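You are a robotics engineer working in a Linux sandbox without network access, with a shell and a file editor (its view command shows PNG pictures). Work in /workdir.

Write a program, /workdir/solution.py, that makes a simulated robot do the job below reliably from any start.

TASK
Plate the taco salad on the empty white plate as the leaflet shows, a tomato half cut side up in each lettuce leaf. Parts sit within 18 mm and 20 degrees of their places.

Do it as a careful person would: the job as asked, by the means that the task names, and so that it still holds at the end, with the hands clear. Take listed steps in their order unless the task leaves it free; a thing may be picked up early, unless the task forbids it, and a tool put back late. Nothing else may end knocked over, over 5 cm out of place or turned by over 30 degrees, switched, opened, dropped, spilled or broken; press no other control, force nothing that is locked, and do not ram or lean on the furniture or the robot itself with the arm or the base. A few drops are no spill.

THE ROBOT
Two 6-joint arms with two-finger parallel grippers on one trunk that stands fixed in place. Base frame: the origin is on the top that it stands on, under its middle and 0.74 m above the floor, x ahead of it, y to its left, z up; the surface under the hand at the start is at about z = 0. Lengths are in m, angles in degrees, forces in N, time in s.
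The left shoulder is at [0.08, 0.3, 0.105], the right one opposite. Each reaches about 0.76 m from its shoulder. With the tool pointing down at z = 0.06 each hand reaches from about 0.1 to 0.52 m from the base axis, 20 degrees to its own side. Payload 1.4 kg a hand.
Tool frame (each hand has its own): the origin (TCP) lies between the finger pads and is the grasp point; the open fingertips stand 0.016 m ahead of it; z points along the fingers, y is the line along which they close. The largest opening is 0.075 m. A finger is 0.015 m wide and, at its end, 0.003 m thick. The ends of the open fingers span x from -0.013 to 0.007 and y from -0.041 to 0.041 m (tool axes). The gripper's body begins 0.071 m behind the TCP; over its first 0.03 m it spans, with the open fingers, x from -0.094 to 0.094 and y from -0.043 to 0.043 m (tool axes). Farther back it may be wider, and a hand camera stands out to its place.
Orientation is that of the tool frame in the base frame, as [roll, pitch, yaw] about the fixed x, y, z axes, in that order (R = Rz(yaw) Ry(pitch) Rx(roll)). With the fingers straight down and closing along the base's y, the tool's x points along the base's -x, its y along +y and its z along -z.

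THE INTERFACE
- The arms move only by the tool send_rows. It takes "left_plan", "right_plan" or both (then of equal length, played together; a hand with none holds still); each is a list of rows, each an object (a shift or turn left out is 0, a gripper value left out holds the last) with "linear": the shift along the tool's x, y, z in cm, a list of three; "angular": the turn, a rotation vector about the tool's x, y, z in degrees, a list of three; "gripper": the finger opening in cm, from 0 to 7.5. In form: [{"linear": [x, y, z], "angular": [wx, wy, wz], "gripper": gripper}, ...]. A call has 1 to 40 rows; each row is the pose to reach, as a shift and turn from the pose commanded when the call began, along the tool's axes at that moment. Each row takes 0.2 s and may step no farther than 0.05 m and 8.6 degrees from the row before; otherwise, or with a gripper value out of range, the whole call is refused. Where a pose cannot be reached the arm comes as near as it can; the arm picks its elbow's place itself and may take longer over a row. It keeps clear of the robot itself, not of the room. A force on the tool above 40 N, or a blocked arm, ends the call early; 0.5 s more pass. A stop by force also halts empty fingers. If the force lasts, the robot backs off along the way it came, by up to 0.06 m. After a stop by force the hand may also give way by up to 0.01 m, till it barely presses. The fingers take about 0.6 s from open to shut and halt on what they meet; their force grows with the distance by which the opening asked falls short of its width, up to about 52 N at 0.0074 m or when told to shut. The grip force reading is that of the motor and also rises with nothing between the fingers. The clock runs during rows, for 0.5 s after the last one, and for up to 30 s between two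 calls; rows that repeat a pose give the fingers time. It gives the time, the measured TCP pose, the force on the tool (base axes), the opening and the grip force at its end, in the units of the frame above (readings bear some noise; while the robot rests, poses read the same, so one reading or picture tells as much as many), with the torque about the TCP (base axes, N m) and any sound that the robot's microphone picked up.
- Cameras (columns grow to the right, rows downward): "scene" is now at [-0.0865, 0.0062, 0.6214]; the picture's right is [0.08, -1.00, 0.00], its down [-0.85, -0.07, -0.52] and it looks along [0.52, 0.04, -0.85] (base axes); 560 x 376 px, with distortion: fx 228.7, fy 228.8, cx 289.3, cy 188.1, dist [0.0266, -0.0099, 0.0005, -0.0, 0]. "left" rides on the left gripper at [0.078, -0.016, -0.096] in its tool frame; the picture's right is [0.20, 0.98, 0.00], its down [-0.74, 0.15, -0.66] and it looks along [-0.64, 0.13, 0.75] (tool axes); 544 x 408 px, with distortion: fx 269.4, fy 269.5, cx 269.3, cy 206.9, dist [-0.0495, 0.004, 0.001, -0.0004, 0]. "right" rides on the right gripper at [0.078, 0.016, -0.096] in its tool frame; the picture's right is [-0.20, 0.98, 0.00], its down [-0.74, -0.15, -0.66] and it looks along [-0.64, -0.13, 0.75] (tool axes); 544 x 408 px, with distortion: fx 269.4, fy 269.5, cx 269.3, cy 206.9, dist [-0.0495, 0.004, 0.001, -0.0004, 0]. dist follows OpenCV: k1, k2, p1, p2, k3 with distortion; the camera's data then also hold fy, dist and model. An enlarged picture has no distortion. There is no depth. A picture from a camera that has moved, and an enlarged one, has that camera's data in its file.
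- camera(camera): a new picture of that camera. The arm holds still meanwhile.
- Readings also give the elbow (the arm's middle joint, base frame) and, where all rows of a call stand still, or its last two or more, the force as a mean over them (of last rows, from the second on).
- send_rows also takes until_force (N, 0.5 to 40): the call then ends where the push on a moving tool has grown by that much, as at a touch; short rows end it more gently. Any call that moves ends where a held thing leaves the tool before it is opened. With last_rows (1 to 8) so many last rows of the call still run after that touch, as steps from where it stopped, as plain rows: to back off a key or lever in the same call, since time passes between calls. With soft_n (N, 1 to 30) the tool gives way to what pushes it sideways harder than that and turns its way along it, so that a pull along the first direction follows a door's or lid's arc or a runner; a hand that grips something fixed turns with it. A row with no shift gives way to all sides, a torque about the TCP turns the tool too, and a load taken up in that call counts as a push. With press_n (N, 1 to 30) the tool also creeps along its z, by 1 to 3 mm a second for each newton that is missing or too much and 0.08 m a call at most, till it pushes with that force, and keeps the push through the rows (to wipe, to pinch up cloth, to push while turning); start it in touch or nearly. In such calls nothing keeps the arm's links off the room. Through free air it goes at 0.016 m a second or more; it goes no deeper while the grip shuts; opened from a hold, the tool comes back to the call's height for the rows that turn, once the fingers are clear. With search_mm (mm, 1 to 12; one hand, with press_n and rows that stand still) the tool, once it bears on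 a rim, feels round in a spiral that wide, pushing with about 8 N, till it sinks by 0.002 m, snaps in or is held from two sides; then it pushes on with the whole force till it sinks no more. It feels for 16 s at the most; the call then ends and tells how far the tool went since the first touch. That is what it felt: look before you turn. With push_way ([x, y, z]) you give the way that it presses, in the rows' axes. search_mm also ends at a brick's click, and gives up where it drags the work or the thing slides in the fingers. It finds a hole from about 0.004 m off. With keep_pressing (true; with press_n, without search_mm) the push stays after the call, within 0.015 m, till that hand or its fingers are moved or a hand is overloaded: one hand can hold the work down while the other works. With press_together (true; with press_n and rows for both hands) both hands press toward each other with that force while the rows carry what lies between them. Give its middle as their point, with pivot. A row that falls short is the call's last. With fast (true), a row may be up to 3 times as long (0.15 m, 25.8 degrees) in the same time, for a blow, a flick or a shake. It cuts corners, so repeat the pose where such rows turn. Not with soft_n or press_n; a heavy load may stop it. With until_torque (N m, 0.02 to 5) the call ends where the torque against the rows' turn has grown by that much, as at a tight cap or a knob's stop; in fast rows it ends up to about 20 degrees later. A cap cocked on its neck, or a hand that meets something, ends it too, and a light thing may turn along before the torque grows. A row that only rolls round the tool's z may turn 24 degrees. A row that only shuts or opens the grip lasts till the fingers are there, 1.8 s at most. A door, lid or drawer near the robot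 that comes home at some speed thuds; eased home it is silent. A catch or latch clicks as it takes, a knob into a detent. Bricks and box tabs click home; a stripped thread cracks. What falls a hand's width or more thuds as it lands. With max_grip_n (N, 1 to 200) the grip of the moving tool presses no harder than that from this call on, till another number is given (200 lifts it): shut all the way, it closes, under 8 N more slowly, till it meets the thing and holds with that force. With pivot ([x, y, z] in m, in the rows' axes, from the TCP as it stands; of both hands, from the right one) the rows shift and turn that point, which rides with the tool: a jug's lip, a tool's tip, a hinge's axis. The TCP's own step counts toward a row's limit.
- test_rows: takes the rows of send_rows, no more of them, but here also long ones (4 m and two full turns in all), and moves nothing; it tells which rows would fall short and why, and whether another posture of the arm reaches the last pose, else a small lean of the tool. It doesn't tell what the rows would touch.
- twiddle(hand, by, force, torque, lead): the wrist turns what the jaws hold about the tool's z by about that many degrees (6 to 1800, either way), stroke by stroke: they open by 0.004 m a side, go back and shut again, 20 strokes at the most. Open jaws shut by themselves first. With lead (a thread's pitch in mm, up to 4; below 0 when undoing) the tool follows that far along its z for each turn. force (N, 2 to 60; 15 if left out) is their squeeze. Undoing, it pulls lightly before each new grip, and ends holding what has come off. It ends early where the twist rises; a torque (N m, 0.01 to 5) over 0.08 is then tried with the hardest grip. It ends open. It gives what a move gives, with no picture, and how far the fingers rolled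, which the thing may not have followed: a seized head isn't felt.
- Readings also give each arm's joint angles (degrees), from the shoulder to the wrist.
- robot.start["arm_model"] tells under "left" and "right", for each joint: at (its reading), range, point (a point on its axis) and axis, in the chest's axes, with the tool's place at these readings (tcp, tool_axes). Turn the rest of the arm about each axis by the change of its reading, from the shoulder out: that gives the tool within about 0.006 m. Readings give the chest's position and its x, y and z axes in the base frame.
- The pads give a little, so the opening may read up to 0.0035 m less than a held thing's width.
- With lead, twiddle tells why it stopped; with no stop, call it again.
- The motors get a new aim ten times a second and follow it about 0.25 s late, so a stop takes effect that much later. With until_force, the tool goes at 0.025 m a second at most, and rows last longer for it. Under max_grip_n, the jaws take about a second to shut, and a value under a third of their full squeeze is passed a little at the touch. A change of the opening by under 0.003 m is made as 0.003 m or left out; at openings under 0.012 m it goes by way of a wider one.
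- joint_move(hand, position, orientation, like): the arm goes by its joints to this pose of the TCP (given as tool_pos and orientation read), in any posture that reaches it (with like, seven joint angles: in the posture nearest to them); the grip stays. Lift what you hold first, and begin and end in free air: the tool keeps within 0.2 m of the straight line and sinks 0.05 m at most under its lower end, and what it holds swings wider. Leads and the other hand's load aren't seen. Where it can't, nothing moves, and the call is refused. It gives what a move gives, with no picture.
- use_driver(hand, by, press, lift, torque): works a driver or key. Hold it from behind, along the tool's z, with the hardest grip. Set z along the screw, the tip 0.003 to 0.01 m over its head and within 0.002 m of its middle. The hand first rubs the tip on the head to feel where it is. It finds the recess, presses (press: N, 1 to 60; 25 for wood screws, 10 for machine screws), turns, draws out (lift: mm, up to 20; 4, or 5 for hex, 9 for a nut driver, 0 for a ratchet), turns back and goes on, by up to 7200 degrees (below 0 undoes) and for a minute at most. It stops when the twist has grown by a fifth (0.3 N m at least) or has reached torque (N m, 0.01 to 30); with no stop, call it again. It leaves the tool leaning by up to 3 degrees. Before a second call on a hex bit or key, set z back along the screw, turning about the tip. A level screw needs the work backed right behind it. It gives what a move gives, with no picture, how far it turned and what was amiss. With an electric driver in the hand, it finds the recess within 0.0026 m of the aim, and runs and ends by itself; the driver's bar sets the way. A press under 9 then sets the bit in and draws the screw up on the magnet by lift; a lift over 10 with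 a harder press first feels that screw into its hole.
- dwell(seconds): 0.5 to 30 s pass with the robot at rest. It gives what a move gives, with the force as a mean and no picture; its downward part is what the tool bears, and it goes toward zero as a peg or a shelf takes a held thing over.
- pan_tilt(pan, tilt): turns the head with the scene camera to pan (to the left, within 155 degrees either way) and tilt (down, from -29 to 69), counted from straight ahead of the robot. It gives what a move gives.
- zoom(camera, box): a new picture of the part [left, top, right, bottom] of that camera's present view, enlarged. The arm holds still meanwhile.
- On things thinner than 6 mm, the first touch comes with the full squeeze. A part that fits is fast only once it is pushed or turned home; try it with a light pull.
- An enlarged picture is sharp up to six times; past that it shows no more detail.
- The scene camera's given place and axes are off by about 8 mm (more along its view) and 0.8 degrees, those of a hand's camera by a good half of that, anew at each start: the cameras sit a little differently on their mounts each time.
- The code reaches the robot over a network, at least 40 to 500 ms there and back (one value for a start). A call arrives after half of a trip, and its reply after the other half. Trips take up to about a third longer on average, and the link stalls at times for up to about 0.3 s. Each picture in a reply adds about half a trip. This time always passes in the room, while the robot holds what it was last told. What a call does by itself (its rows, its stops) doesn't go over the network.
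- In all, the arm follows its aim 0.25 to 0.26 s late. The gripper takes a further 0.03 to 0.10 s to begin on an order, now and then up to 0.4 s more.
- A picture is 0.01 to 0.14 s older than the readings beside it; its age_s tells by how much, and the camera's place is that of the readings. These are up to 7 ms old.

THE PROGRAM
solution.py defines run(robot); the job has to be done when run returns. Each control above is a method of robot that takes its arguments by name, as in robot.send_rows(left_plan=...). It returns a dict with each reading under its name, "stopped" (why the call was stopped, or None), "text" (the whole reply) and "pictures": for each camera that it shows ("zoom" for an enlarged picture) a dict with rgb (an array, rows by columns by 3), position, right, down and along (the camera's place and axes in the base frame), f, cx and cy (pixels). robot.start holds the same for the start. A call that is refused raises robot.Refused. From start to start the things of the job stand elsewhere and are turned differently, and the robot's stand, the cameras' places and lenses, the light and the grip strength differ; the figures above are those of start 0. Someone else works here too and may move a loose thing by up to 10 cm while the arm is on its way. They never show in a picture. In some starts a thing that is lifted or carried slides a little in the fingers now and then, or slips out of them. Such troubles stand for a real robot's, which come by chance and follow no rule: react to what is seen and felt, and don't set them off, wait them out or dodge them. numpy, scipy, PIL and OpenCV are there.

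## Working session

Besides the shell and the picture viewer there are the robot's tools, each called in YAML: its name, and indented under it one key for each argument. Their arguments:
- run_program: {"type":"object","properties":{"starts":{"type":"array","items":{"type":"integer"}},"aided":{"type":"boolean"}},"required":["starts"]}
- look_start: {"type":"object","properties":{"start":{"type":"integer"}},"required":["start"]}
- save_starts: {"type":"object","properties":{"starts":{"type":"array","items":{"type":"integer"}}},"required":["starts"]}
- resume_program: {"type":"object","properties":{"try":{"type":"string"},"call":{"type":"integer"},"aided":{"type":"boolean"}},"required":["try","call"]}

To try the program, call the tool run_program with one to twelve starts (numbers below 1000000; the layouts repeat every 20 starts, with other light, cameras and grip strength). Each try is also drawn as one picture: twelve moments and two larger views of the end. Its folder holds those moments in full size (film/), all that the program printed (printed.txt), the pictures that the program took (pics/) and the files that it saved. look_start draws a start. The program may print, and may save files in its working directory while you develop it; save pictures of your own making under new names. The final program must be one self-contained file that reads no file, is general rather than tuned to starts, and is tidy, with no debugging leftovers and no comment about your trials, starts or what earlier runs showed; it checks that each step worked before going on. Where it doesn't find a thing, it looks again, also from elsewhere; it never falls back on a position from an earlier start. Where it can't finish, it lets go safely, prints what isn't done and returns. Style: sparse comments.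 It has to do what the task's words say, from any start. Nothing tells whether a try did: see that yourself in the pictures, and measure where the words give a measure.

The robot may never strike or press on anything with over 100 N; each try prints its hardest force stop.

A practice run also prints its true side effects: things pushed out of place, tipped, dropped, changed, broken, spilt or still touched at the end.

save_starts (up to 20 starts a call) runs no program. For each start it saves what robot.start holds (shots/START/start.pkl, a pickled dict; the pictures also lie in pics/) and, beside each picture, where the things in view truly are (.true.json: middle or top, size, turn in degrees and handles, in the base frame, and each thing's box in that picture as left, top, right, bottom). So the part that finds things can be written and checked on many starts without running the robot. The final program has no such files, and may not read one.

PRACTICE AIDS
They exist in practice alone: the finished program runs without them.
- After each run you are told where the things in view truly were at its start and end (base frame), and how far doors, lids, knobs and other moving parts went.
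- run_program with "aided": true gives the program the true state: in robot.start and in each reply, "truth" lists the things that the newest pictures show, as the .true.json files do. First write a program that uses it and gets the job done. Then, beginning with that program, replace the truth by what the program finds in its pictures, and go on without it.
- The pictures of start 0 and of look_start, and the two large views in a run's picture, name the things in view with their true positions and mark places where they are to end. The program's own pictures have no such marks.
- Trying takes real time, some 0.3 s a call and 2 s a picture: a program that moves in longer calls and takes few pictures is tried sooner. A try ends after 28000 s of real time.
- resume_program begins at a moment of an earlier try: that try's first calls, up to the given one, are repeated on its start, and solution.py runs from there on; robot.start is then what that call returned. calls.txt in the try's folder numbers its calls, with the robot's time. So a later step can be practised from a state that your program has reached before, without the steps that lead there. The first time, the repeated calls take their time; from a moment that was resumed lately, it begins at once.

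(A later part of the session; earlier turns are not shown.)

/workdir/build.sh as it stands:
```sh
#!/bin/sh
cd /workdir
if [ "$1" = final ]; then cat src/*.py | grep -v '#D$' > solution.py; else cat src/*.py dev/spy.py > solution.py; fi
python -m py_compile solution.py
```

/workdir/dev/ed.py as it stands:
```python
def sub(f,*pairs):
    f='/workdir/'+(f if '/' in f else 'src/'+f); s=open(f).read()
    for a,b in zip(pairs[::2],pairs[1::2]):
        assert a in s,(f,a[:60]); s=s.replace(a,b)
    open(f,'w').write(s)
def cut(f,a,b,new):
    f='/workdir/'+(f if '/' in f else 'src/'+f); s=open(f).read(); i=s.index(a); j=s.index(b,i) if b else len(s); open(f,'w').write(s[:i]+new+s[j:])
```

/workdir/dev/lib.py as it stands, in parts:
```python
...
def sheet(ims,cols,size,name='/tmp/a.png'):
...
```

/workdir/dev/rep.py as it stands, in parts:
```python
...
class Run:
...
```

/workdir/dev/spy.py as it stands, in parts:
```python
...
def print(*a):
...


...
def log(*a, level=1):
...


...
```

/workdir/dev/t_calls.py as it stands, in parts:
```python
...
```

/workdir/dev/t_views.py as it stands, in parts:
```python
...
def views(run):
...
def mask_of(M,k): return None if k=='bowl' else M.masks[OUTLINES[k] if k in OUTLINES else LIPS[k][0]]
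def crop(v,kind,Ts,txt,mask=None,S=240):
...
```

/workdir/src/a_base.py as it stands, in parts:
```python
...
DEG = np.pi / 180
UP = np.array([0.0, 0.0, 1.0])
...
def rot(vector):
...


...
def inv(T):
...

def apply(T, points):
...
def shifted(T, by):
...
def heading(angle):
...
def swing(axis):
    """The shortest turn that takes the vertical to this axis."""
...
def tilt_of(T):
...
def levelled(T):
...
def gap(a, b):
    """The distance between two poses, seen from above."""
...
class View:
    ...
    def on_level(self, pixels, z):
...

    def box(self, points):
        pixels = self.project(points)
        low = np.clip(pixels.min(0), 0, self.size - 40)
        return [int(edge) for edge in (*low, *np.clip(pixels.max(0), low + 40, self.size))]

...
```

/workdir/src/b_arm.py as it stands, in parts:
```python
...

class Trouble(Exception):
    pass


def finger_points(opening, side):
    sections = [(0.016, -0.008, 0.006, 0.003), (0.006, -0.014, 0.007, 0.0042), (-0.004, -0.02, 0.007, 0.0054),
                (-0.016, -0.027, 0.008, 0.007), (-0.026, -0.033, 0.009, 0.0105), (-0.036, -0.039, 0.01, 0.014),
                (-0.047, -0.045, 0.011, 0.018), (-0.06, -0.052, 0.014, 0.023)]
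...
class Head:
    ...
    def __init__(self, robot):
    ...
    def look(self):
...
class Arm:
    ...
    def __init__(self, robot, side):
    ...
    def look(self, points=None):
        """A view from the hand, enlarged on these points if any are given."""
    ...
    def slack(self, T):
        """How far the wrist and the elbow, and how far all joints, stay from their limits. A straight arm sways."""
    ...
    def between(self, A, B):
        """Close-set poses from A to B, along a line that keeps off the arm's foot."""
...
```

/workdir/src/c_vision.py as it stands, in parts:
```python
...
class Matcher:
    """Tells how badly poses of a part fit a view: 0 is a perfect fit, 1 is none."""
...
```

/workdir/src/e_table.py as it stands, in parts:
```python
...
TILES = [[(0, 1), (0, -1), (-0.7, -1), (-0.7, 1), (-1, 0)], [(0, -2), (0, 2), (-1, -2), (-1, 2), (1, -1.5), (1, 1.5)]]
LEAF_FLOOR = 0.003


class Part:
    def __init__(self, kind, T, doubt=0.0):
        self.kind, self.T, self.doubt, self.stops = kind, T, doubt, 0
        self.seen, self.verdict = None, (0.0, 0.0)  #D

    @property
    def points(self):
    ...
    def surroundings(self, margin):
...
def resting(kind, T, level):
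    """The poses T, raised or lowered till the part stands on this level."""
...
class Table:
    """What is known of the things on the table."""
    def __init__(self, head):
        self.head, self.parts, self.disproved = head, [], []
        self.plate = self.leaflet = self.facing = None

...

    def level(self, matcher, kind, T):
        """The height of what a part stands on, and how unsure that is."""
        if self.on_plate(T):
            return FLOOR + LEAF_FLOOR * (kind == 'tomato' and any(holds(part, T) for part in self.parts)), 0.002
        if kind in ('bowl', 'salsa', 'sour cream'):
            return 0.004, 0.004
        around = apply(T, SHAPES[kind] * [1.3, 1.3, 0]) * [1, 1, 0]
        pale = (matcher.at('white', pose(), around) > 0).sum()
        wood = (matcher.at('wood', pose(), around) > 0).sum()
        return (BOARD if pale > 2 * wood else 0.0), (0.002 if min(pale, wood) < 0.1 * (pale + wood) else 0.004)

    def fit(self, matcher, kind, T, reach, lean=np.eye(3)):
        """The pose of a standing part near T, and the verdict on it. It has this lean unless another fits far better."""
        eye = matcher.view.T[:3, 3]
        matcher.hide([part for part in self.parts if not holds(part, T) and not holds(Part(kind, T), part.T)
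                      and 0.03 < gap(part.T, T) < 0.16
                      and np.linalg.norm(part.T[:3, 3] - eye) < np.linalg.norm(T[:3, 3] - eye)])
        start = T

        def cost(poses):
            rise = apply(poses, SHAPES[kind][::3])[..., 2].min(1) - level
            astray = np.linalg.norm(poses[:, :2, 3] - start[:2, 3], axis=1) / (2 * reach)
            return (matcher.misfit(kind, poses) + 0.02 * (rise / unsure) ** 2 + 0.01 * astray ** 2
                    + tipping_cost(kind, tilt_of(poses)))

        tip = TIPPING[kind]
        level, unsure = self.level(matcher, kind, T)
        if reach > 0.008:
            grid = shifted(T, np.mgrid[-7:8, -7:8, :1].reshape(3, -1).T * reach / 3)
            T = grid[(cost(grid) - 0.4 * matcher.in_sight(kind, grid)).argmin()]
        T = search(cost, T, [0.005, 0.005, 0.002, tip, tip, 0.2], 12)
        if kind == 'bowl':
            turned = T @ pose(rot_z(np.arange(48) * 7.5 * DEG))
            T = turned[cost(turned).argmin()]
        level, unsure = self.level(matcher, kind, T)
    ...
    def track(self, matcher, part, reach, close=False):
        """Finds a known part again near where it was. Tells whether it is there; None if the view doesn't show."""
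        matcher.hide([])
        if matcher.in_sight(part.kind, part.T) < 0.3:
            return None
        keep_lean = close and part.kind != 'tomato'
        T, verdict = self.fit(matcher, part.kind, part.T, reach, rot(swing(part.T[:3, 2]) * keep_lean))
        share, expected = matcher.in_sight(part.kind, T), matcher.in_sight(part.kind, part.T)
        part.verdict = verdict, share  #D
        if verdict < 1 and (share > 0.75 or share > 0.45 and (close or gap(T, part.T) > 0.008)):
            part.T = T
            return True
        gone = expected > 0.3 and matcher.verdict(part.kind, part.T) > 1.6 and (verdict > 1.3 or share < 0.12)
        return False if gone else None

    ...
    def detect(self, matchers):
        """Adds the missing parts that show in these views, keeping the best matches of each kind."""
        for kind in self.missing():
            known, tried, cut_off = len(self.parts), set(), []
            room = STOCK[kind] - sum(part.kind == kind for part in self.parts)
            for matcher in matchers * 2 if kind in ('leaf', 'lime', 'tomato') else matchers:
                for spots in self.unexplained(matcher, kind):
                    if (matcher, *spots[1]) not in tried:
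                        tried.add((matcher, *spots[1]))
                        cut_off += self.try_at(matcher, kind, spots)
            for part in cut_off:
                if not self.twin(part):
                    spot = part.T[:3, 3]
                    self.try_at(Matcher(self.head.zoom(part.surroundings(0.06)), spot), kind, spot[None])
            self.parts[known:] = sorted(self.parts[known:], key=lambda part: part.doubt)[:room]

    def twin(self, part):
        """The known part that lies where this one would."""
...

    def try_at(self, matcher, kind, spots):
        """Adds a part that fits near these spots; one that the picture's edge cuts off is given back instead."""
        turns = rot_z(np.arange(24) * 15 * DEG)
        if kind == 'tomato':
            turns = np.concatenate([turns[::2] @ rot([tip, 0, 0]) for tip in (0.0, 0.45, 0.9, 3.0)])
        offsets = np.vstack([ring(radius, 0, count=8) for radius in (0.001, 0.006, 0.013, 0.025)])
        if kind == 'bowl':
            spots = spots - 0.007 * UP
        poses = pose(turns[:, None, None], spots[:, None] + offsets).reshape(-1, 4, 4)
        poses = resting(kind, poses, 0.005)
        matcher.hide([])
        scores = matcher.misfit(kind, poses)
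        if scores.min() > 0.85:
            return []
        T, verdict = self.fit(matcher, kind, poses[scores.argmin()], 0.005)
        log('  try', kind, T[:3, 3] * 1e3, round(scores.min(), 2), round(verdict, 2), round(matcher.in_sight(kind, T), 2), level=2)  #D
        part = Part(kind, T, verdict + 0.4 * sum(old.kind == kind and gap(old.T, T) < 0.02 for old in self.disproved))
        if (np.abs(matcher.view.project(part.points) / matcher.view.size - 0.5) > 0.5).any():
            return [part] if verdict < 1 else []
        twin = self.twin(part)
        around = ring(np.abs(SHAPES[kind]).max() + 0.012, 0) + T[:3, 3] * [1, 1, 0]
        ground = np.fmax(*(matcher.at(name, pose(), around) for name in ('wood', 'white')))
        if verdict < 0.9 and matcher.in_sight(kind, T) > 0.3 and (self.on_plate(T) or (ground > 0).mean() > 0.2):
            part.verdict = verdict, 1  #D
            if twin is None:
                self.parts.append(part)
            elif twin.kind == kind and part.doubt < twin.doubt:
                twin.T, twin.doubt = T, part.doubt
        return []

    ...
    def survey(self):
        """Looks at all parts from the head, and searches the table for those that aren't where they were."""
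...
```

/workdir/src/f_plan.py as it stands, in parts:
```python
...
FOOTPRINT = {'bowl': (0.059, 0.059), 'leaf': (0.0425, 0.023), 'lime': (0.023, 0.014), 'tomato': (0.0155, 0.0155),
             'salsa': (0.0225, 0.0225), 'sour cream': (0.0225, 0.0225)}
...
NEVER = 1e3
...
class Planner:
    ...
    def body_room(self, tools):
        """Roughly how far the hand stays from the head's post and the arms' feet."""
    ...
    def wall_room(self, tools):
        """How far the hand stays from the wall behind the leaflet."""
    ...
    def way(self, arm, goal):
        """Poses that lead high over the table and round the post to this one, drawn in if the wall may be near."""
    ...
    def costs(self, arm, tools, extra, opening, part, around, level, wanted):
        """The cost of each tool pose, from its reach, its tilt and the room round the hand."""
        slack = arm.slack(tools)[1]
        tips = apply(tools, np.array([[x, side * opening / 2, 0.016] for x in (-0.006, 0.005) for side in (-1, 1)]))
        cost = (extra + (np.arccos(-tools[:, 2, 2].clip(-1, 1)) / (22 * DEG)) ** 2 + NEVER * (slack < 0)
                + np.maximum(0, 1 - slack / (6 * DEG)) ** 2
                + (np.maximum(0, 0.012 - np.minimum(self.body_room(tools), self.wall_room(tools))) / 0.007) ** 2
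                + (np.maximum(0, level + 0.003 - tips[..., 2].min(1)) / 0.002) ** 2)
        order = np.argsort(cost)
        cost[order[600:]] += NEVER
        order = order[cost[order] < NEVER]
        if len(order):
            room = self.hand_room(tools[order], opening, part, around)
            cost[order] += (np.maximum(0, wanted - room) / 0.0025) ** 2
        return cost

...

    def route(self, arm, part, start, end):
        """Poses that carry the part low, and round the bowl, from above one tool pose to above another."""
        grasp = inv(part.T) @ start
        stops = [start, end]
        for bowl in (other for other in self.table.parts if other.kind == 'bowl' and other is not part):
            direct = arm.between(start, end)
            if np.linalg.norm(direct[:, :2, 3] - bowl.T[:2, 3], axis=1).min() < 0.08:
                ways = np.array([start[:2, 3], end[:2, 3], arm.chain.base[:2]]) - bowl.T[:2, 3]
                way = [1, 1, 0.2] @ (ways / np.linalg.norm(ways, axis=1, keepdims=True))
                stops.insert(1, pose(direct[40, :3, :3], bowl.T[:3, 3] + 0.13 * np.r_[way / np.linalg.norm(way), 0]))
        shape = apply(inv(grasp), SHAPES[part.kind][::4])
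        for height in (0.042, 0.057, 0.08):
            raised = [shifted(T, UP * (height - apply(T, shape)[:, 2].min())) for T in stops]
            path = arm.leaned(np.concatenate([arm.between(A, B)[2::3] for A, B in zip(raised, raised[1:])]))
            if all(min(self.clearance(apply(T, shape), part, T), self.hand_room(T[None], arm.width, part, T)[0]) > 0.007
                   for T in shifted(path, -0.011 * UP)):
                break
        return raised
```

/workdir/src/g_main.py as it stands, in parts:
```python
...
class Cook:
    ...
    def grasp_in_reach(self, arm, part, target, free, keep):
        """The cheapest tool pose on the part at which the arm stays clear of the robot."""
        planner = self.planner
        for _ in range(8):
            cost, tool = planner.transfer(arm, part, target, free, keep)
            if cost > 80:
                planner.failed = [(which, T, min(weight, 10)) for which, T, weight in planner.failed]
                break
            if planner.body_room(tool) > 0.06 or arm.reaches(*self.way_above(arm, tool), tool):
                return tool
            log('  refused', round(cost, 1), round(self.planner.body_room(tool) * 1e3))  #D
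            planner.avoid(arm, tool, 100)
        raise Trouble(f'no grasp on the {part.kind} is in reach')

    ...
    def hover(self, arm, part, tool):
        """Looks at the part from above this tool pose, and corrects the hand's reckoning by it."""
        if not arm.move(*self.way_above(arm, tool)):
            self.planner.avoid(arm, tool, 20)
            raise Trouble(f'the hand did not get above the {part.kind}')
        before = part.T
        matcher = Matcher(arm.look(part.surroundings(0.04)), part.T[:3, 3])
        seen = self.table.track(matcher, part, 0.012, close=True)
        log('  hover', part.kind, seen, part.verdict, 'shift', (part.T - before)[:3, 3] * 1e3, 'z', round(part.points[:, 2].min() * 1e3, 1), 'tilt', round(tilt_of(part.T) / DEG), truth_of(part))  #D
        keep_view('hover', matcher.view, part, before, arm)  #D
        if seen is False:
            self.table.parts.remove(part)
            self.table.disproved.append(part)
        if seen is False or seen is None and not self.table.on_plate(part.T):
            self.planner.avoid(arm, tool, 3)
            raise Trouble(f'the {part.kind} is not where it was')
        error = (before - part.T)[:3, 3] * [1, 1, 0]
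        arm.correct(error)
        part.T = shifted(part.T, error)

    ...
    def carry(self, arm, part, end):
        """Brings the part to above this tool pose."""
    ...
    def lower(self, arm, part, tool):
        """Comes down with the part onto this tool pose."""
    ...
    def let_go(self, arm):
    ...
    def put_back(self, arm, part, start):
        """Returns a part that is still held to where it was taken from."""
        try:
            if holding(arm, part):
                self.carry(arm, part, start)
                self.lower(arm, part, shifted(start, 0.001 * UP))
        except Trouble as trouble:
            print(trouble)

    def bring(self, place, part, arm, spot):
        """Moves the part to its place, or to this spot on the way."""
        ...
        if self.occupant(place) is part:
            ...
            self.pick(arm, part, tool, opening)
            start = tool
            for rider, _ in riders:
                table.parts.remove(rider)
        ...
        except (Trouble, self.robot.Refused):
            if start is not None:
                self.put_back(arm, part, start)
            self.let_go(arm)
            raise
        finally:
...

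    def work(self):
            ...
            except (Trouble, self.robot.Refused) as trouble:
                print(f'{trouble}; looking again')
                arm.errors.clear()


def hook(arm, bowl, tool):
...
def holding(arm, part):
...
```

View /tmp/a.png

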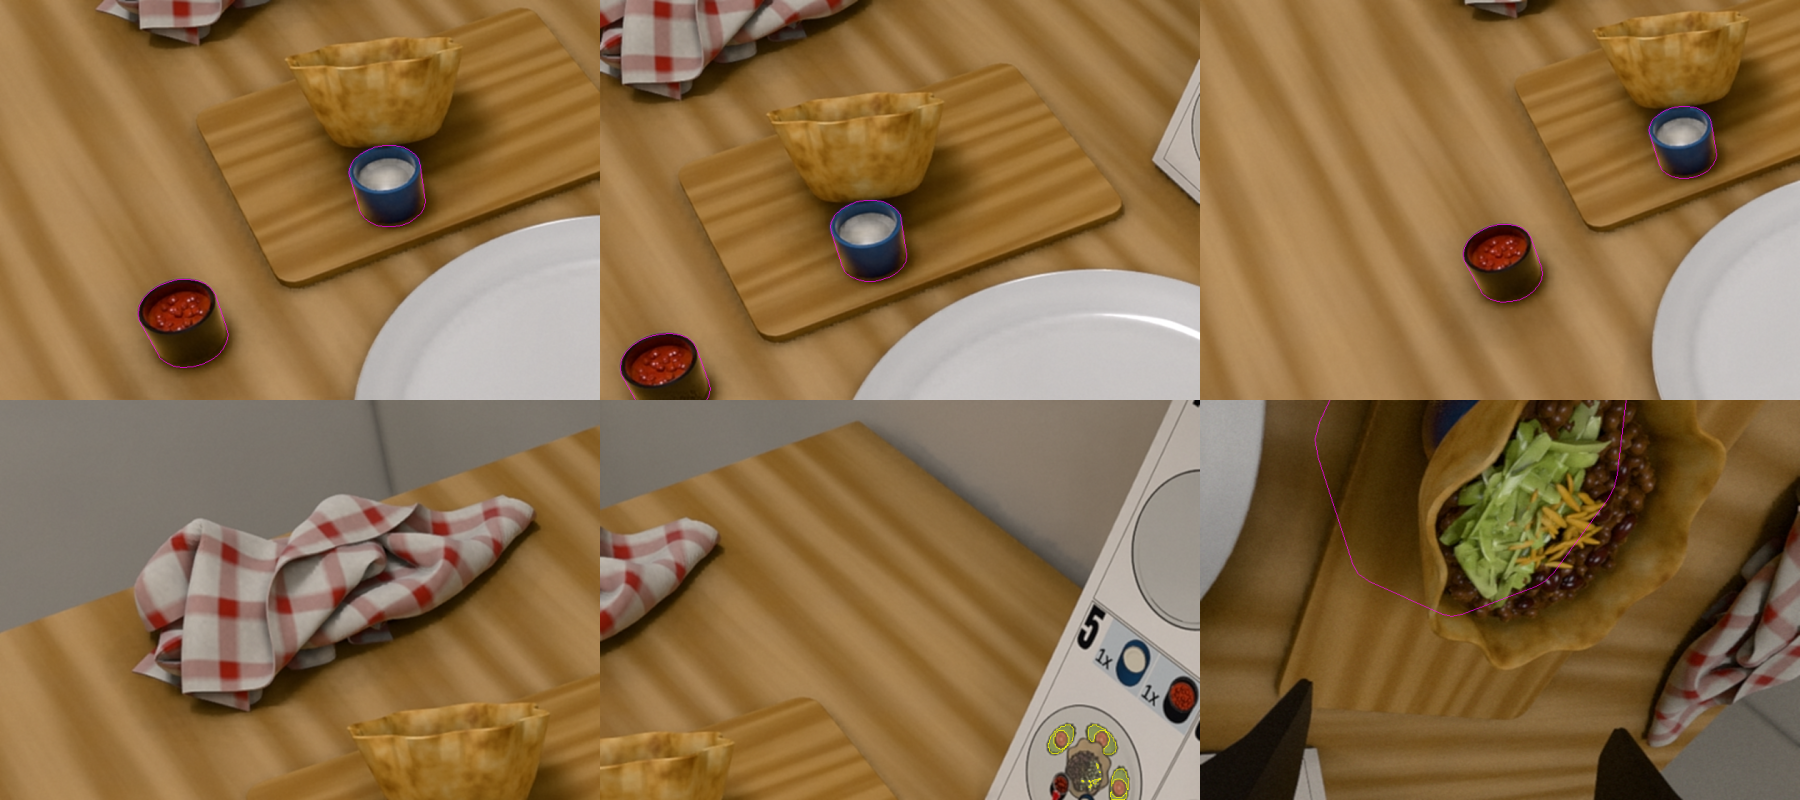

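```bash
cd /workdir/dev; cat > /tmp/e.py <<'E'
import sys; sys.path.insert(0,'/workdir/dev')
from ed import *
cut('f_plan.py','    def route(self','        shape = apply(inv(grasp)',
'''    def detour(self, arm, part, start, end):
        """The stops of a way between two tool poses that carries the part over as few others as may be."""
        direct, seat = arm.between(start, end), inv(start) @ part.T
        aside = heading(np.arctan2(*(end - start)[1::-1, 3]) + np.pi / 2)
        ways = [[start, end]] + [[start, shifted(middle, by * aside), end] for middle in direct[15:46:15]
                                 for by in np.arange(-0.15, 0.16, 0.03) if abs(by) < gap(start, end) - 0.02]
        paths = [np.concatenate([arm.between(A, B)[::2] for A, B in zip(way, way[1:])]) for way in ways]
        margins = np.array([[arm.slack(path)[1].min() / 5, self.body_room(path).min() - 0.015,
                             self.wall_room(path).min() - 0.075] for path in paths])
        costs = NEVER * (margins < np.minimum(margins[0] - 0.002, 0)).any(1)
        for i, path in enumerate(paths):
            spots = (path @ seat)[:, :2, 3]
            risk = 1 + 1.0 * (np.abs(np.linalg.norm(spots - self.table.plate[:2], axis=1) - 0.135) < 0.02)
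            for other in self.table.parts:
                room = np.linalg.norm(spots - other.T[:2, 3], axis=1) - max(FOOTPRINT[other.kind])
                weight = 0 if other is part else 30 if other.kind == 'bowl' else 6
                risk += weight * np.clip(1 - (room - 0.7 * min(FOOTPRINT[part.kind])) / 0.012, 0, 1)
            costs[i] += np.linalg.norm(np.diff(spots, axis=0), axis=1) @ risk[1:] + 0.05 * (i > 0)
        log('  detour', costs.argmin(), round(costs[0], 2), round(costs.min(), 2), level=1 if costs.argmin() else 2)  #D
        return ways[costs.argmin()]

    def route(self, arm, part, start, end):
        """Poses that carry the part low from above one tool pose to above another."""
        grasp, stops = inv(part.T) @ start, self.detour(arm, part, start, end)
''')
sub('f_plan.py','''                + np.maximum(0, 1 - slack / (6 * DEG)) ** 2
''','''                + np.maximum(0, 1 - slack / (6 * DEG)) ** 2 + 4 * np.maximum(0, 1 - slack / (1.5 * DEG)) ** 2
''')
sub('e_table.py','''        self.kind, self.T, self.doubt, self.stops = kind, T, doubt, 0
''','''        self.kind, self.T, self.doubt = kind, T, doubt
        self.stops, self.perch = 0, 0.0
''','''    def level(self, matcher, kind, T):
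        """The height of what a part stands on, and how unsure that is."""
''','''    def level(self, matcher, kind, T, perch):
        """The height of what a part stands on, and how unsure that is."""
        if perch:
            return perch, 0.007
''','def fit(self, matcher, kind, T, reach, lean=np.eye(3)):','def fit(self, matcher, kind, T, reach, lean=np.eye(3), perch=0.0):',
'self.level(matcher, kind, T)','self.level(matcher, kind, T, perch)')
E
python /tmp/e.py; cat > /tmp/t1.py <<'E'
import sys; sys.path.insert(0,'/workdir/dev')
from rep import *
r=Run('070_start54'); V=views('070_start54')
k=[i for i,p in enumerate(r.parts) if p[0]==89][0]
vs,plate,ps=r.survey(k)
t=Table(None); t.plate=plate; t.leaflet=r.leaflet; t.facing=r.facing; t.parts=[]
eye=vs[0].T[:3,3]
for x in V[:8]:
    if x['kind']!='bowl': continue
    tr=[q for q in x['truth'] if 'bowl' in q['name']][0]
    m=Matcher(x['view'],x['before'][:3,3]); out=[]
    for perch in (0,0.018,0.034):
        B=levelled(x['before']); sight=eye-B[:3,3]; rise=(perch or .004)-Part('bowl',B).points[:,2].min()
        B=shifted(B,sight*rise/sight[2])
        T,v=t.fit(m,'bowl',B,0.012,perch=perch)
        out.append((round(float(v),2),(B[:3,3]-tr['centre'])*1e3,(T[:3,3]-tr['centre'])*1e3,round(tilt_of(T)/DEG)))
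    print(x['n'],tr['tilt'],out)
E
python /tmp/t1.py
```

```text
59 0 [(0.51, array([ 7.6, -6.3, -3. ]), array([ 0.1, -1.1, -0.7]), 0), (0.61, array([-10. , -14.3,  11. ]), array([-2.2,  3.9,  5. ]), 0), (0.89, array([-30.3, -23.4,  27. ]), array([-16. ,  14.4,  18.6]), 0)]
92 0 [(0.6, array([ 67. , -13.6, -33. ]), array([ 27.2,  11.4, -24.6]), 13), (0.48, array([ 50.5, -19.7, -19. ]), array([ 14.8,   8.3, -13.2]), 7), (0.41, array([ 31.6, -26.6,  -3. ]), array([ 1.8,  1.7, -0.7]), 0)]
113 0 [(1.16, array([ 17.7, -17.3, -33. ]), array([-18.1, -39.1, -32.8]), 0), (1.14, array([  2.3, -23.4, -19. ]), array([-12.9, -37.2, -22.2]), 0), (1.39, array([-15.2, -30.2,  -3. ]), array([-40. , -15.2,  -2.9]), 0)]
134 0 [(1.42, array([ 17.9, -17.4, -33. ]), array([-14.8,  -7.2, -32.6]), 0), (0.81, array([  2.6, -23.4, -19. ]), array([ -2.9,  11. , -14.7]), 0), (0.39, array([-15. , -30.3,  -3. ]), array([-3. ,  4.5, -2.1]), 0)]
155 0 [(1.33, array([ 17.8, -17.2, -33. ]), array([  4.1, -32.3, -32. ]), 0), (1.57, array([  2.5, -23.3, -19. ]), array([-25.8, -29.2, -19. ]), 0), (1.51, array([-15.1, -30.1,  -3. ]), array([-25.9, -17.7,  -4. ]), 0)]
176 0 [(0.74, array([ 38.8,  10.1, -33. ]), array([  2.5,  12.3, -31.4]), 0), (0.64, array([ 22.9,   3.5, -19. ]), array([ -0.7,   5.2, -17. ]), 0), (0.38, array([ 4.8, -4.2, -3. ]), array([-2.8,  4. , -3.5]), 0)]
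179 0 [(0.91, array([ 40. ,  10.6, -33. ]), array([ 40.2,   9.3, -31.8]), 0), (0.69, array([ 24.1,   4. , -19. ]), array([ 36. ,   6. , -16.5]), 0), (0.51, array([ 6. , -3.7, -3. ]), array([31.5,  1.3, -1.5]), 0)]
182 0 [(0.72, array([ 39.4,  10.4, -33. ]), array([ 42.4,  -1.5, -31.3]), 0), (0.68, array([ 23.5,   3.7, -19. ]), array([ 37.2,  -0.9, -17.7]), 0), (0.5, array([ 5.4, -3.9, -3. ]), array([31.9,  1.1, -4.3]), 0)]
```

```bash
cd /workdir/dev; cat > /tmp/e.py <<'E'
import sys; sys.path.insert(0,'/workdir/dev')
from ed import *
sub('a_base.py','''    def box(self, points):''','''    def lift(self, points, rise):
        """The shift that raises these points by so much along their lines of sight."""
        sight = self.T[:3, 3] - points
        return sight * rise / sight[..., 2:]

    def box(self, points):''')
sub('e_table.py','''LEAF_FLOOR = 0.003
''','''LEAF_FLOOR = 0.003
# A part that has slipped from the fingers may lie this high, on top of another.
PERCHES = (0.0, 0.018, 0.034)
''','''    def __init__(self, kind, T, doubt=0.0):
        self.kind, self.T, self.doubt = kind, T, doubt
        self.stops, self.perch = 0, 0.0
''','''    def __init__(self, kind, T, doubt=0.0, perch=0.0):
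        self.kind, self.T, self.doubt, self.perch, self.stops = kind, T, doubt, perch, 0
''','''        self.head, self.parts, self.disproved = head, [], []
''','''        self.head, self.parts, self.disproved, self.fallen = head, [], [], set()
''','''        T, verdict = self.fit(matcher, part.kind, part.T, reach, rot(swing(part.T[:3, 2]) * keep_lean))
''','''        T, verdict = self.fit(matcher, part.kind, part.T, reach, rot(swing(part.T[:3, 2]) * keep_lean), part.perch)
        for perch in PERCHES if close and part.kind in self.fallen else ():
            guess = shifted(levelled(T), matcher.view.lift(T[:3, 3], perch - part.perch))
            other, misfit = self.fit(matcher, part.kind, guess, reach, perch=perch)
            log('  perch', perch, round(misfit, 2), 'against', part.perch, round(verdict, 2))  #D
            if misfit < min(verdict - 0.05 - 3 * (perch - part.perch), 0.7):
                T, verdict, part.perch = other, misfit, perch
''','''                        cut_off += self.try_at(matcher, kind, spots)
''','''                        for perch in PERCHES if kind in self.fallen else PERCHES[:1]:
                            cut_off += self.try_at(matcher, kind, spots + matcher.view.lift(spots, perch), perch)
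''','spot), kind, spot[None])','spot), kind, spot[None], part.perch)',
'def try_at(self, matcher, kind, spots):','def try_at(self, matcher, kind, spots, perch):',
'poses = resting(kind, poses, 0.005)','poses = resting(kind, poses, perch or 0.005)',
'poses[scores.argmin()], 0.005)','poses[scores.argmin()], 0.005, perch=perch)',
'''        part = Part(kind, T, verdict + 0.4 * sum(old.kind == kind and gap(old.T, T) < 0.02 for old in self.disproved))
''','''        refuted = sum(old.kind == kind and old.perch == perch and gap(old.T, T) < 0.02 for old in self.disproved)
        part = Part(kind, T, verdict + 0.4 * refuted + 0.12 * bool(perch), perch)
''','twin.T, twin.doubt = T, part.doubt','twin.T, twin.doubt, twin.perch = T, part.doubt, perch',
'''rot(swing(part.T[:3, 2]) * keep_lean), part.perch)''','''rot(swing(part.T[:3, 2]) * keep_lean), part.perch)''')
sub('g_main.py','''        before = part.T
        matcher = Matcher(arm.look(part.surroundings(0.04)), part.T[:3, 3])
''','''        before, perch = part.T, part.perch
        margin = 0.08 if part.kind in self.table.fallen else 0.04
        matcher = Matcher(arm.look(part.surroundings(margin)), part.T[:3, 3])
''','''        error = (before - part.T)[:3, 3] * [1, 1, 0]
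''','''        error = (before - part.T)[:3, 3] * [1, 1, 0] * (perch == part.perch == 0)
''','''            start = tool
            for rider''','''            start, part.perch = tool, 0.0
            table.fallen.discard(part.kind)
            for rider''','''            if start is not None:
                self.put_back(arm, part, start)
            self.let_go(arm)
''','''            if start is not None and not self.put_back(arm, part, start):
                table.parts.remove(part)
                table.fallen.add(part.kind)
            self.let_go(arm)
''','''        """Returns a part that is still held to where it was taken from."""
        try:
            if holding(arm, part):
                self.carry(arm, part, start)
                self.lower(arm, part, shifted(start, 0.001 * UP))
        except Trouble as trouble:
            print(trouble)
''','''        """Returns a part that is still held to where it was taken from. Tells whether it got there."""
        with contextlib.suppress(Trouble, self.robot.Refused):
            if holding(arm, part):
                self.carry(arm, part, start)
                self.lower(arm, part, shifted(start, 0.001 * UP))
        return holding(arm, part)
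''','''                print(f'{trouble}; looking again')
                arm.errors.clear()
''','''                print(f'{trouble}; looking again')
                if not isinstance(trouble, OutOfReach):
                    arm.errors.clear()
''',"raise Trouble(f'no grasp on the","raise OutOfReach(f'no grasp on the")
sub('b_arm.py','''class Trouble(Exception):
    pass
''','''class Trouble(Exception):
    pass


class OutOfReach(Trouble):
    pass
''')
E
python /tmp/e.py; cat > /tmp/t1.py <<'E'
import sys; sys.path.insert(0,'/workdir/dev')
from rep import *
import lib
lib.VERB=2
r=Run('070_start54'); V=views('070_start54')
k=[i for i,p in enumerate(r.parts) if p[0]==89][0]
vs,plate,ps=r.survey(k)
class H:
    def zoom(s,p): raise KeyError
t=Table(H()); t.plate=plate; t.leaflet=r.leaflet; t.facing=r.facing; t.parts=[p for p in ps if p.kind!='bowl']; t.fallen={'bowl'}
ms=[Matcher(v,v.on_level([v.size/2],0.02)[0]) for v in vs[1:]]
t.missing=lambda:['bowl']
try: t.detect(ms)
except KeyError: print('zoom')
for p in t.parts:
    if p.kind=='bowl': print(p.T[:3,3]*1e3,p.perch,p.doubt,tilt_of(p.T)/DEG)
print([q for q in V[1]['truth'] if 'bowl' in q['name']][0]['centre'])
for x in V[1:7]:
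    tr=[q for q in x['truth'] if 'bowl' in q['name']][0]
    p=Part('bowl',x['before']); t.parts=[p]
    print(x['n'],t.track(Matcher(x['view'],p.T[:3,3]),p,0.012,True),p.perch,(p.T[:3,3]-tr['centre'])*1e3)
E
python /tmp/t1.py
```

```text
  try bowl [589.9 293.4  31.9] 0.41 0.7 1.0
  try bowl [571.6 285.3  48.2] 0.4 0.54 1.0
  try bowl [560.  280.3  58.5] 0.39 0.55 1.0
[571.6 285.3  48.2] 0.018 0.6641913539564993 8.537736462515939e-07
[0.551, 0.283, 0.064]
  perch 0.0 0.99 against 0.0 0.92
  perch 0.018 0.96 against 0.0 0.92
  perch 0.034 0.94 against 0.0 0.92
92 True 0.0 [-25.7 -12.1 -29. ]
  perch 0.0 0.55 against 0.0 0.99
  perch 0.018 1.16 against 0.0 0.55
  perch 0.034 1.29 against 0.0 0.55
113 True 0.0 [  6.8 -44.9 -32.6]
  perch 0.0 1.41 against 0.0 1.18
  perch 0.018 0.86 against 0.0 1.18
  perch 0.034 0.39 against 0.0 1.18
134 True 0.034 [-2.9  4.6 -2.3]
  perch 0.0 1.56 against 0.0 1.34
  perch 0.018 1.5 against 0.0 1.34
  perch 0.034 1.55 against 0.0 1.34
155 False 0.0 [  8.7 -20.8 -24.7]
  perch 0.0 0.66 against 0.0 0.74
  perch 0.018 0.63 against 0.0 0.66
  perch 0.034 0.38 against 0.0 0.66
176 True 0.034 [-2.8  3.9 -3.5]
  perch 0.0 0.91 against 0.0 0.91
  perch 0.018 0.69 against 0.0 0.91
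  perch 0.034 0.51 against 0.018 0.69
179 True 0.034 [31.6  1.4 -1.5]
```

```bash
cd /workdir/runs; grep -B5 -A1 "looking again" 070_start53/log.txt 070_start55/log.txt 070_start57/log.txt -h | cut -c1-170; grep -h -B5 -A1 "tomato is in reach\|missed the sour" 070_start54/log.txt | cut -c1-170
```

```text
  touch 25.0 0.0
  touch 23.0 0.0
  touch 21.0 0.0
  touch 19.0 0.1
  shut False 0.019 0.1 tilt 10 opening 52 elbow 98
the fingers missed the tomato; looking again
  lost tomato [ 409.4 -197.5   15.5] (3.01 1.00)
SURVEY 273 11  worst leaf 0.6 bow1/4 lea3/4 lea5/4 lea1/6 tom1/2
options [(3.6, 0, 'l', False), (4.6, 68, 'l', False)]
  hover tomato True (0.22 1.00) shift [ 4.2 -5.1  1.6] z 8.7 tilt 20 | err [ 2.3 -8.8  2.4] yaw -74 ttilt 0 z 0.015
  miss [1.9 1.5 1.6] [1.6 2.4 8. ] then [1.1 2.1 8. ]
  shut False 0.052 0.4 tilt 17 opening 52 elbow 57
the fingers missed the tomato; looking again
SURVEY 292 11  worst leaf 0.6 bow1/4 lea3/4 lea5/4 lea1/6 tom1/2
--
SURVEY 469 11  worst leaf 0.77 bow3/5 lea3/4 lea4/4 lea1/8 tom3/1 tom2/3 tom1/2 sou2/2 sal3/2
options [(6.5, -115, 'l', False), (7.6, 115, 'l', False)]
  hover lime True (0.87 1.00) shift [ 1.5 -3.1  4.7] z 6.2 tilt 15 | err [-1.9 -5.   5. ] yaw -0 ttilt 0 z 0.019
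  miss [0.8 1.  2.4] [-0.5  2.6  9.3] then [0.2 1.4 9.4]
  shut False 0.0638 0.0 tilt 15 opening 64 elbow 62
the fingers missed the lime; looking again
SURVEY 487 11  worst leaf 0.78 bow3/5 lea3/4 lea4/4 lea1/8 tom3/1 tom2/3 tom1/2 sou2/2 sal3/1
--
SURVEY 199 11  worst bowl 0.42 bow2/4 lea5/3 lea1/3 lea2/4 tom3/3
options [(4.9, 0, 'r', False), (6.0, 0, 'r', False)]
  hover tomato True (0.96 1.00) shift [4.7 4.8 0.9] z 6.1 tilt 56 | err [-13.2   5.4   1.8] yaw -10 ttilt 0 z 0.015
  hover tomato True (0.03 1.00) shift [-1.9 -5.3 -0.4] z 8.0 tilt 0 | err [-19.8  -4.7   1.4] yaw 0 ttilt 0 z 0.015
  hover tomato True (0.94 1.00) shift [0.3 6.  1.3] z 6.9 tilt 57 | err [-17.6   6.6   2.7] yaw 80 ttilt 0 z 0.015
the tomato does not show clearly; looking again
SURVEY 214 11  worst bowl 0.42 bow2/4 lea5/4 lea1/3 lea2/4 tom3/3
--
  rim [45, 45] 54 [-1.7 -0.8  0.6]
  put (0.20 0.11) [ 1.7 -1.4  0. ] yaw 90 tilt 0 | err [-16.8   3.    0.4] yaw 24 ttilt 0 z 0.017
SURVEY 276 11  worst bowl 0.47 bow2/5 lea5/4 lea3/4 lea2/4 tom2/1 tom3/4 tom3/3
options [(2.2, 156, 'l', False), (3.1, -156, 'l', False)]
  hover salsa False (3.26 1.00) shift [0. 0. 0.] z 5.8 tilt 0 | err [15.8 73.6 -1.2] yaw -4 ttilt 0 z 0.022
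the salsa is not where it was; looking again
SURVEY 289 11  worst bowl 0.46 bow2/5 lea5/4 lea3/4 lea2/4 tom2/1 tom3/4 tom3/3
--
  rim [59, 59] 59 [0.2 0.3 0.5]
  put (0.05 1.00) [-3.  -0.  -0.2] yaw 18 tilt 0 | err [5.6 3.9 0.2] yaw -0 ttilt 0 z 0.017
SURVEY 256 11  worst leaf 0.79 bow3/4 lea3/4 lea3/4 lea3/8 tom4/3
options [(5.9, 0, 'r', False), (6.2, 0, 'r', False)]
  hover tomato None (1.00 1.00) shift [0. 0. 0.] z 8.7 tilt 0 | err [-9.2  7.3  2. ] yaw -57 ttilt 0 z 0.015
the tomato is not where it was; looking again
SURVEY 265 11  worst leaf 0.87 bow3/4 lea3/4 lea3/4 lea3/9 tom4/3
  refused 1.2 11
  refused 3.4 5
  refused 5.4 33
  refused 6.7 17
  refused 7.5 26
no grasp on the tomato is in reach; looking again
SURVEY 456 10 ['bowl'] worst lime 0.4 lea2/3 lea1/3 lea1/4 tom2/2
--
SURVEY 590 10 ['bowl'] worst leaf 0.38 lea4/2 lea6/4 lea1/4 tom2/3 tom4/2 tom2/2 sal1/1
options [(2.4, -156, 'l', False), (1002.2, -156, 'r', False)]
  hover sour cream True (0.61 1.00) shift [-6.8  6.4 -0.5] z 4.1 tilt 0 | err [-2.4  2.1 -2.9] yaw 25 ttilt 0 z 0.022
  miss [ 0.9 -0.   8.3] [ 9.5 -0.6 23.5] then [ 9.3 -0.7 22.5]
  shut False 0.0669 0.1 tilt 0 opening 67 elbow 59
the fingers missed the sour cream; looking again
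SURVEY 611 11  worst bowl 0.46 lea4/2 lea6/3 lea1/4 tom2/3 tom4/4 tom2/2 sal1/1
```

```bash
cd /workdir/dev; cat > /tmp/t1.py <<'E'
import sys; sys.path.insert(0,'/workdir/dev')
from rep import *
ims=[]
for run,lo,hi in (('070_start55',199,214),('070_start57',256,265),('070_start53',273,292),('070_start53',469,487)):
    for i,r in enumerate(views(run)):
        if lo<r['n']<hi:
            M=Matcher(r['view'],r['T'][:3,3])
            ims.append(crop(r['view'],r['kind'],[r['T'],r['before']],f"{run[-2:]} {i} {r['label']} n{r['n']} {r['side'][0]}",mask_of(M,r['kind']),300))
sheet(ims,6,(300,300))
E
python /tmp/t1.py; python t_calls.py 070_start53 274 286; python t_calls.py 070_start53 470 482; head -1 ../runs/070_start53/log.txt ../runs/070_start55/log.txt
```

```text
274 l 40 19.4s tool [ 392.4 -140.6  123.4] off [-0.2  2.5  0.8] g -10 75.0/0.1 F [-1.2, 3.2, -1.0] 
275 l 8 2.6s tool [ 393.9 -141.3   88.1] off [ 1.3  1.9 -1.3] g -10 75.0/0.1 F [-0.1, -0.7, -0.5] 
278 l 8 5.0s tool [ 400.4 -132.2   66.3] off [ 1.4  1.6 -2.4] g 52 52.0/0.1 F [0.8, -1.6, 0.9] 
279 l 4 1.8s tool [ 401.1 -138.4   51.7] off [1.2 1.  2.1] g -10 52.0/0.1 F [3.3, -4.0, 1.1] 
281 l 5 3.5s tool [ 402.4 -142.8   38.3] off [3.4 3.9 9.6] g -10 52.0/0.1 F [0.6, -0.2, 6.0] 
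282 l 3 1.6s tool [ 402.  -143.1   38.4] off [ 4.5  5.9 13.6] g -10 52.0/0.4 F [-0.1, 1.4, 4.4] 
283 l 1 1.2s tool [ 403.5 -147.5   40.3] off [ 6.1  1.4 15.4] g 61 61.0/0.0 F [-0.3, 0.0, 4.2] 
284 l 1 1.1s tool [ 403.5 -147.5   40.3] off [ 6.1  1.4 15.4] g -10 61.0/0.0 F [0.9, -0.1, 4.0] 
285 l 8 2.6s tool [ 404.  -138.8   87.8] off [ 2.2  1.1 -1.3] g -10 61.0/0.1 F [-0.7, 1.9, -1.3] 
286 l 40 9.0s tool [-10.8 550.  150.6] off [2.2 0.4 1.2] g 75 75.0/0.0 F [0.0, -0.3, -0.5] 
471 l 40 13.3s tool [ 242.2 -171.4  142.4] off [ 0.2  2.1 -0.3] g -10 74.7/0.1 F [-0.4, 0.9, -0.2] 
472 l 12 3.4s tool [ 258.3 -203.7   87.4] off [ 0.5  2.1 -0. ] g -10 74.7/0.0 F [0.6, -0.3, -0.9] 
476 l 10 5.8s tool [ 256.8 -196.5   65.6] off [-0.6  1.8 -4.5] g 64 63.8/0.1 F [-0.9, 2.6, -1.8] 
477 l 3 1.6s tool [ 259.9 -202.2   53.1] off [0.8 0.9 2.3] g -10 63.8/0.1 F [-0.6, 1.4, 0.5] 
479 l 5 3.4s tool [ 260.2 -205.3   40.8] off [ 0.4  3.5 11.7] g -10 63.8/0.2 F [-1.1, 1.9, 4.4] 
480 l 3 1.6s tool [ 260.9 -206.5   40.9] off [ 0.6  4.8 15.8] g -10 63.8/0.0 F [0.1, 3.6, 3.1] 
481 l 1 1.4s tool [ 262.  -211.6   42.8] off [ 1.7 -0.3 17.6] g 73 72.7/0.0 F [0.0, 0.2, 4.0] 
482 l 1 1.2s tool [ 262.  -211.6   42.8] off [ 1.7 -0.3 17.6] g -10 72.7/0.0 F [-0.6, 0.0, 4.2] 
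==> ../runs/070_start53/log.txt <==
calibration [ 2.3  2.3 12.1 -9.8  9.9 -1.6] [(array([ 0.2, -0.9,  0.4, -1.3,  0.7,  1.9]), array([  3.6,  -2.1, -12.6])), (array([-0.9,  0.5,  0.7,  1.4,  0.6,  0.3]), array([ 0.4, -1.7,  0.1]))] 8.904098128447098

==> ../runs/070_start55/log.txt <==
calibration [-1.4 -1.3  5.7  3.5 -1.8 -1.5] [(array([ 0.5,  0.1,  0.2,  2.2, -0.3, -1.4]), array([2.7, 2.9, 6.5])), (array([ 0.2, -0. ,  0.8,  1.6,  0.2, -1.2]), array([-3.3, -5.2,  2.8]))] 6.668167083466897
```

View /tmp/a.png

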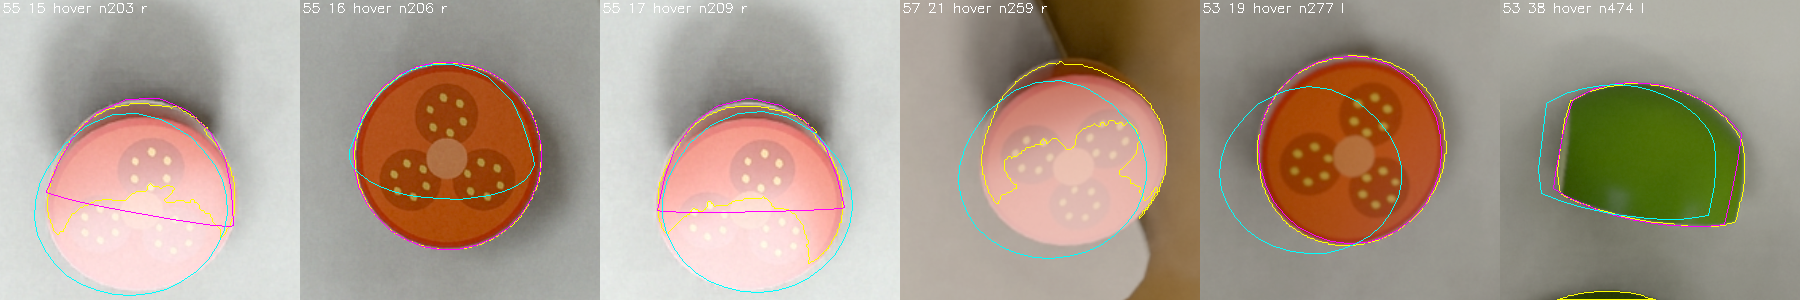

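```bash
cd /workdir; cat > solution.py <<'E'
import numpy as np
def run(robot):
    v = robot.camera(camera='scene')['pictures']['scene']
    d = np.array(robot.start['left_tool_pos']) - v['position']
    u, w = v['cx'] + v['f'] * (d @ v['right']) / (d @ v['along']), v['cy'] + v['f'] * (d @ v['down']) / (d @ v['along'])
    robot.zoom(camera='scene', box=[int(u - 45), int(w - 32), int(u + 45), int(w + 32)])
    robot.camera(camera='left')
    print(robot.start['left_tool_pos'], robot.start['left_orientation'], robot.start['left_joint angles'])
E
```

```text
(no output)
```

resume_program:
  try: "070_start53"
  call: 282
  aided: true

```text
start 53: the program ran to its end; ended at 531 s after 3 calls; force stops 0; side effects: taco board b is still touched; picture: runs/071_start53/film.png
truly, at the start (base frame, m): serving plate middle [0.286, 0.154, 0.012], turned -92.0 degrees; filled tortilla bowl middle [0.443, 0.448, 0.033], turned -85.0 degrees; salsa pot middle [0.198, 0.358, 0.022], turned 83.0 degrees; sour cream pot middle [0.262, 0.369, 0.022], turned -84.0 degrees; lettuce leaf middle [0.174, -0.079, 0.018], turned 151.0 degrees; vine tomato half middle [0.414, -0.194, 0.015], turned 105.0 degrees; lettuce leaf middle [0.3, -0.09, 0.018], turned -91.0 degrees; vine tomato half middle [0.404, -0.252, 0.015], turned 6.0 degrees; lettuce leaf middle [0.33, -0.266, 0.016], turned 106.0 degrees; vine tomato half middle [0.315, -0.175, 0.015], turned -90.0 degrees; lime wedge middle [0.261, -0.205, 0.019], turned -90.0 degrees; lime wedge middle [0.206, -0.205, 0.019], turned -84.0 degrees; prep board middle [0.305, 0.418, 0.004], turned -90.0 degrees; prep board middle [0.3, -0.145, 0.004], turned -90.0 degrees; plating leaflet middle [0.565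, 0.116, 0.133], turned -93.0 degrees; checked tea towel middle [0.317, 0.685, 0.024], its own corners [[0.354, 0.634, 0.001], [0.196, 0.702, 0.001], [0.243, 0.618, 0.001], [0.503, 0.749, 0.001]], 17% lying open
truly, at the end (base frame, m): serving plate middle [0.286, 0.154, 0.012], turned -92.0 degrees; filled tortilla bowl middle [0.286, 0.156, 0.033], turned -89.0 degrees; salsa pot middle [0.198, 0.358, 0.022], turned 83.0 degrees; sour cream pot middle [0.262, 0.369, 0.022], turned -84.0 degrees; vine tomato half middle [0.394, -0.141, 0.015], turned 103.0 degrees; lettuce leaf middle [0.322, 0.068, 0.017], turned -160.0 degrees; vine tomato half middle [0.404, -0.252, 0.015], turned 6.0 degrees; vine tomato half middle [0.319, 0.067, 0.017], turned 99.0 degrees; lime wedge middle [0.261, -0.206, 0.019], turned -90.0 degrees; lime wedge middle [0.206, -0.206, 0.019], turned -84.0 degrees; prep board middle [0.3, -0.146, 0.004], turned -90.0 degrees; plating leaflet middle [0.565, 0.116, 0.133], turned -93.0 degrees
[0.3995, -0.1403, 0.0306] [164.5, 1.5, 14.0] [54.5, 52.6, 0.0, 51.5, 61.9, 83.0, -110.5]
```

```bash
cd /workdir; ./build.sh; ls runs/071_start53/pics; cd dev; python - <<'E'
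from lib import *
fs=sorted(glob.glob('/workdir/runs/071_start53/pics/*_zoom.png'))[-1:]+sorted(glob.glob('/workdir/runs/071_start53/pics/*_left.png'))[-1:]
sheet([cv2.imread(f)[...,::-1] for f in fs],2,(700,500))
E
```

```text
327_scene.json
327_scene.png
328_zoom.json
328_zoom.png
329_left.json
329_left.png
```

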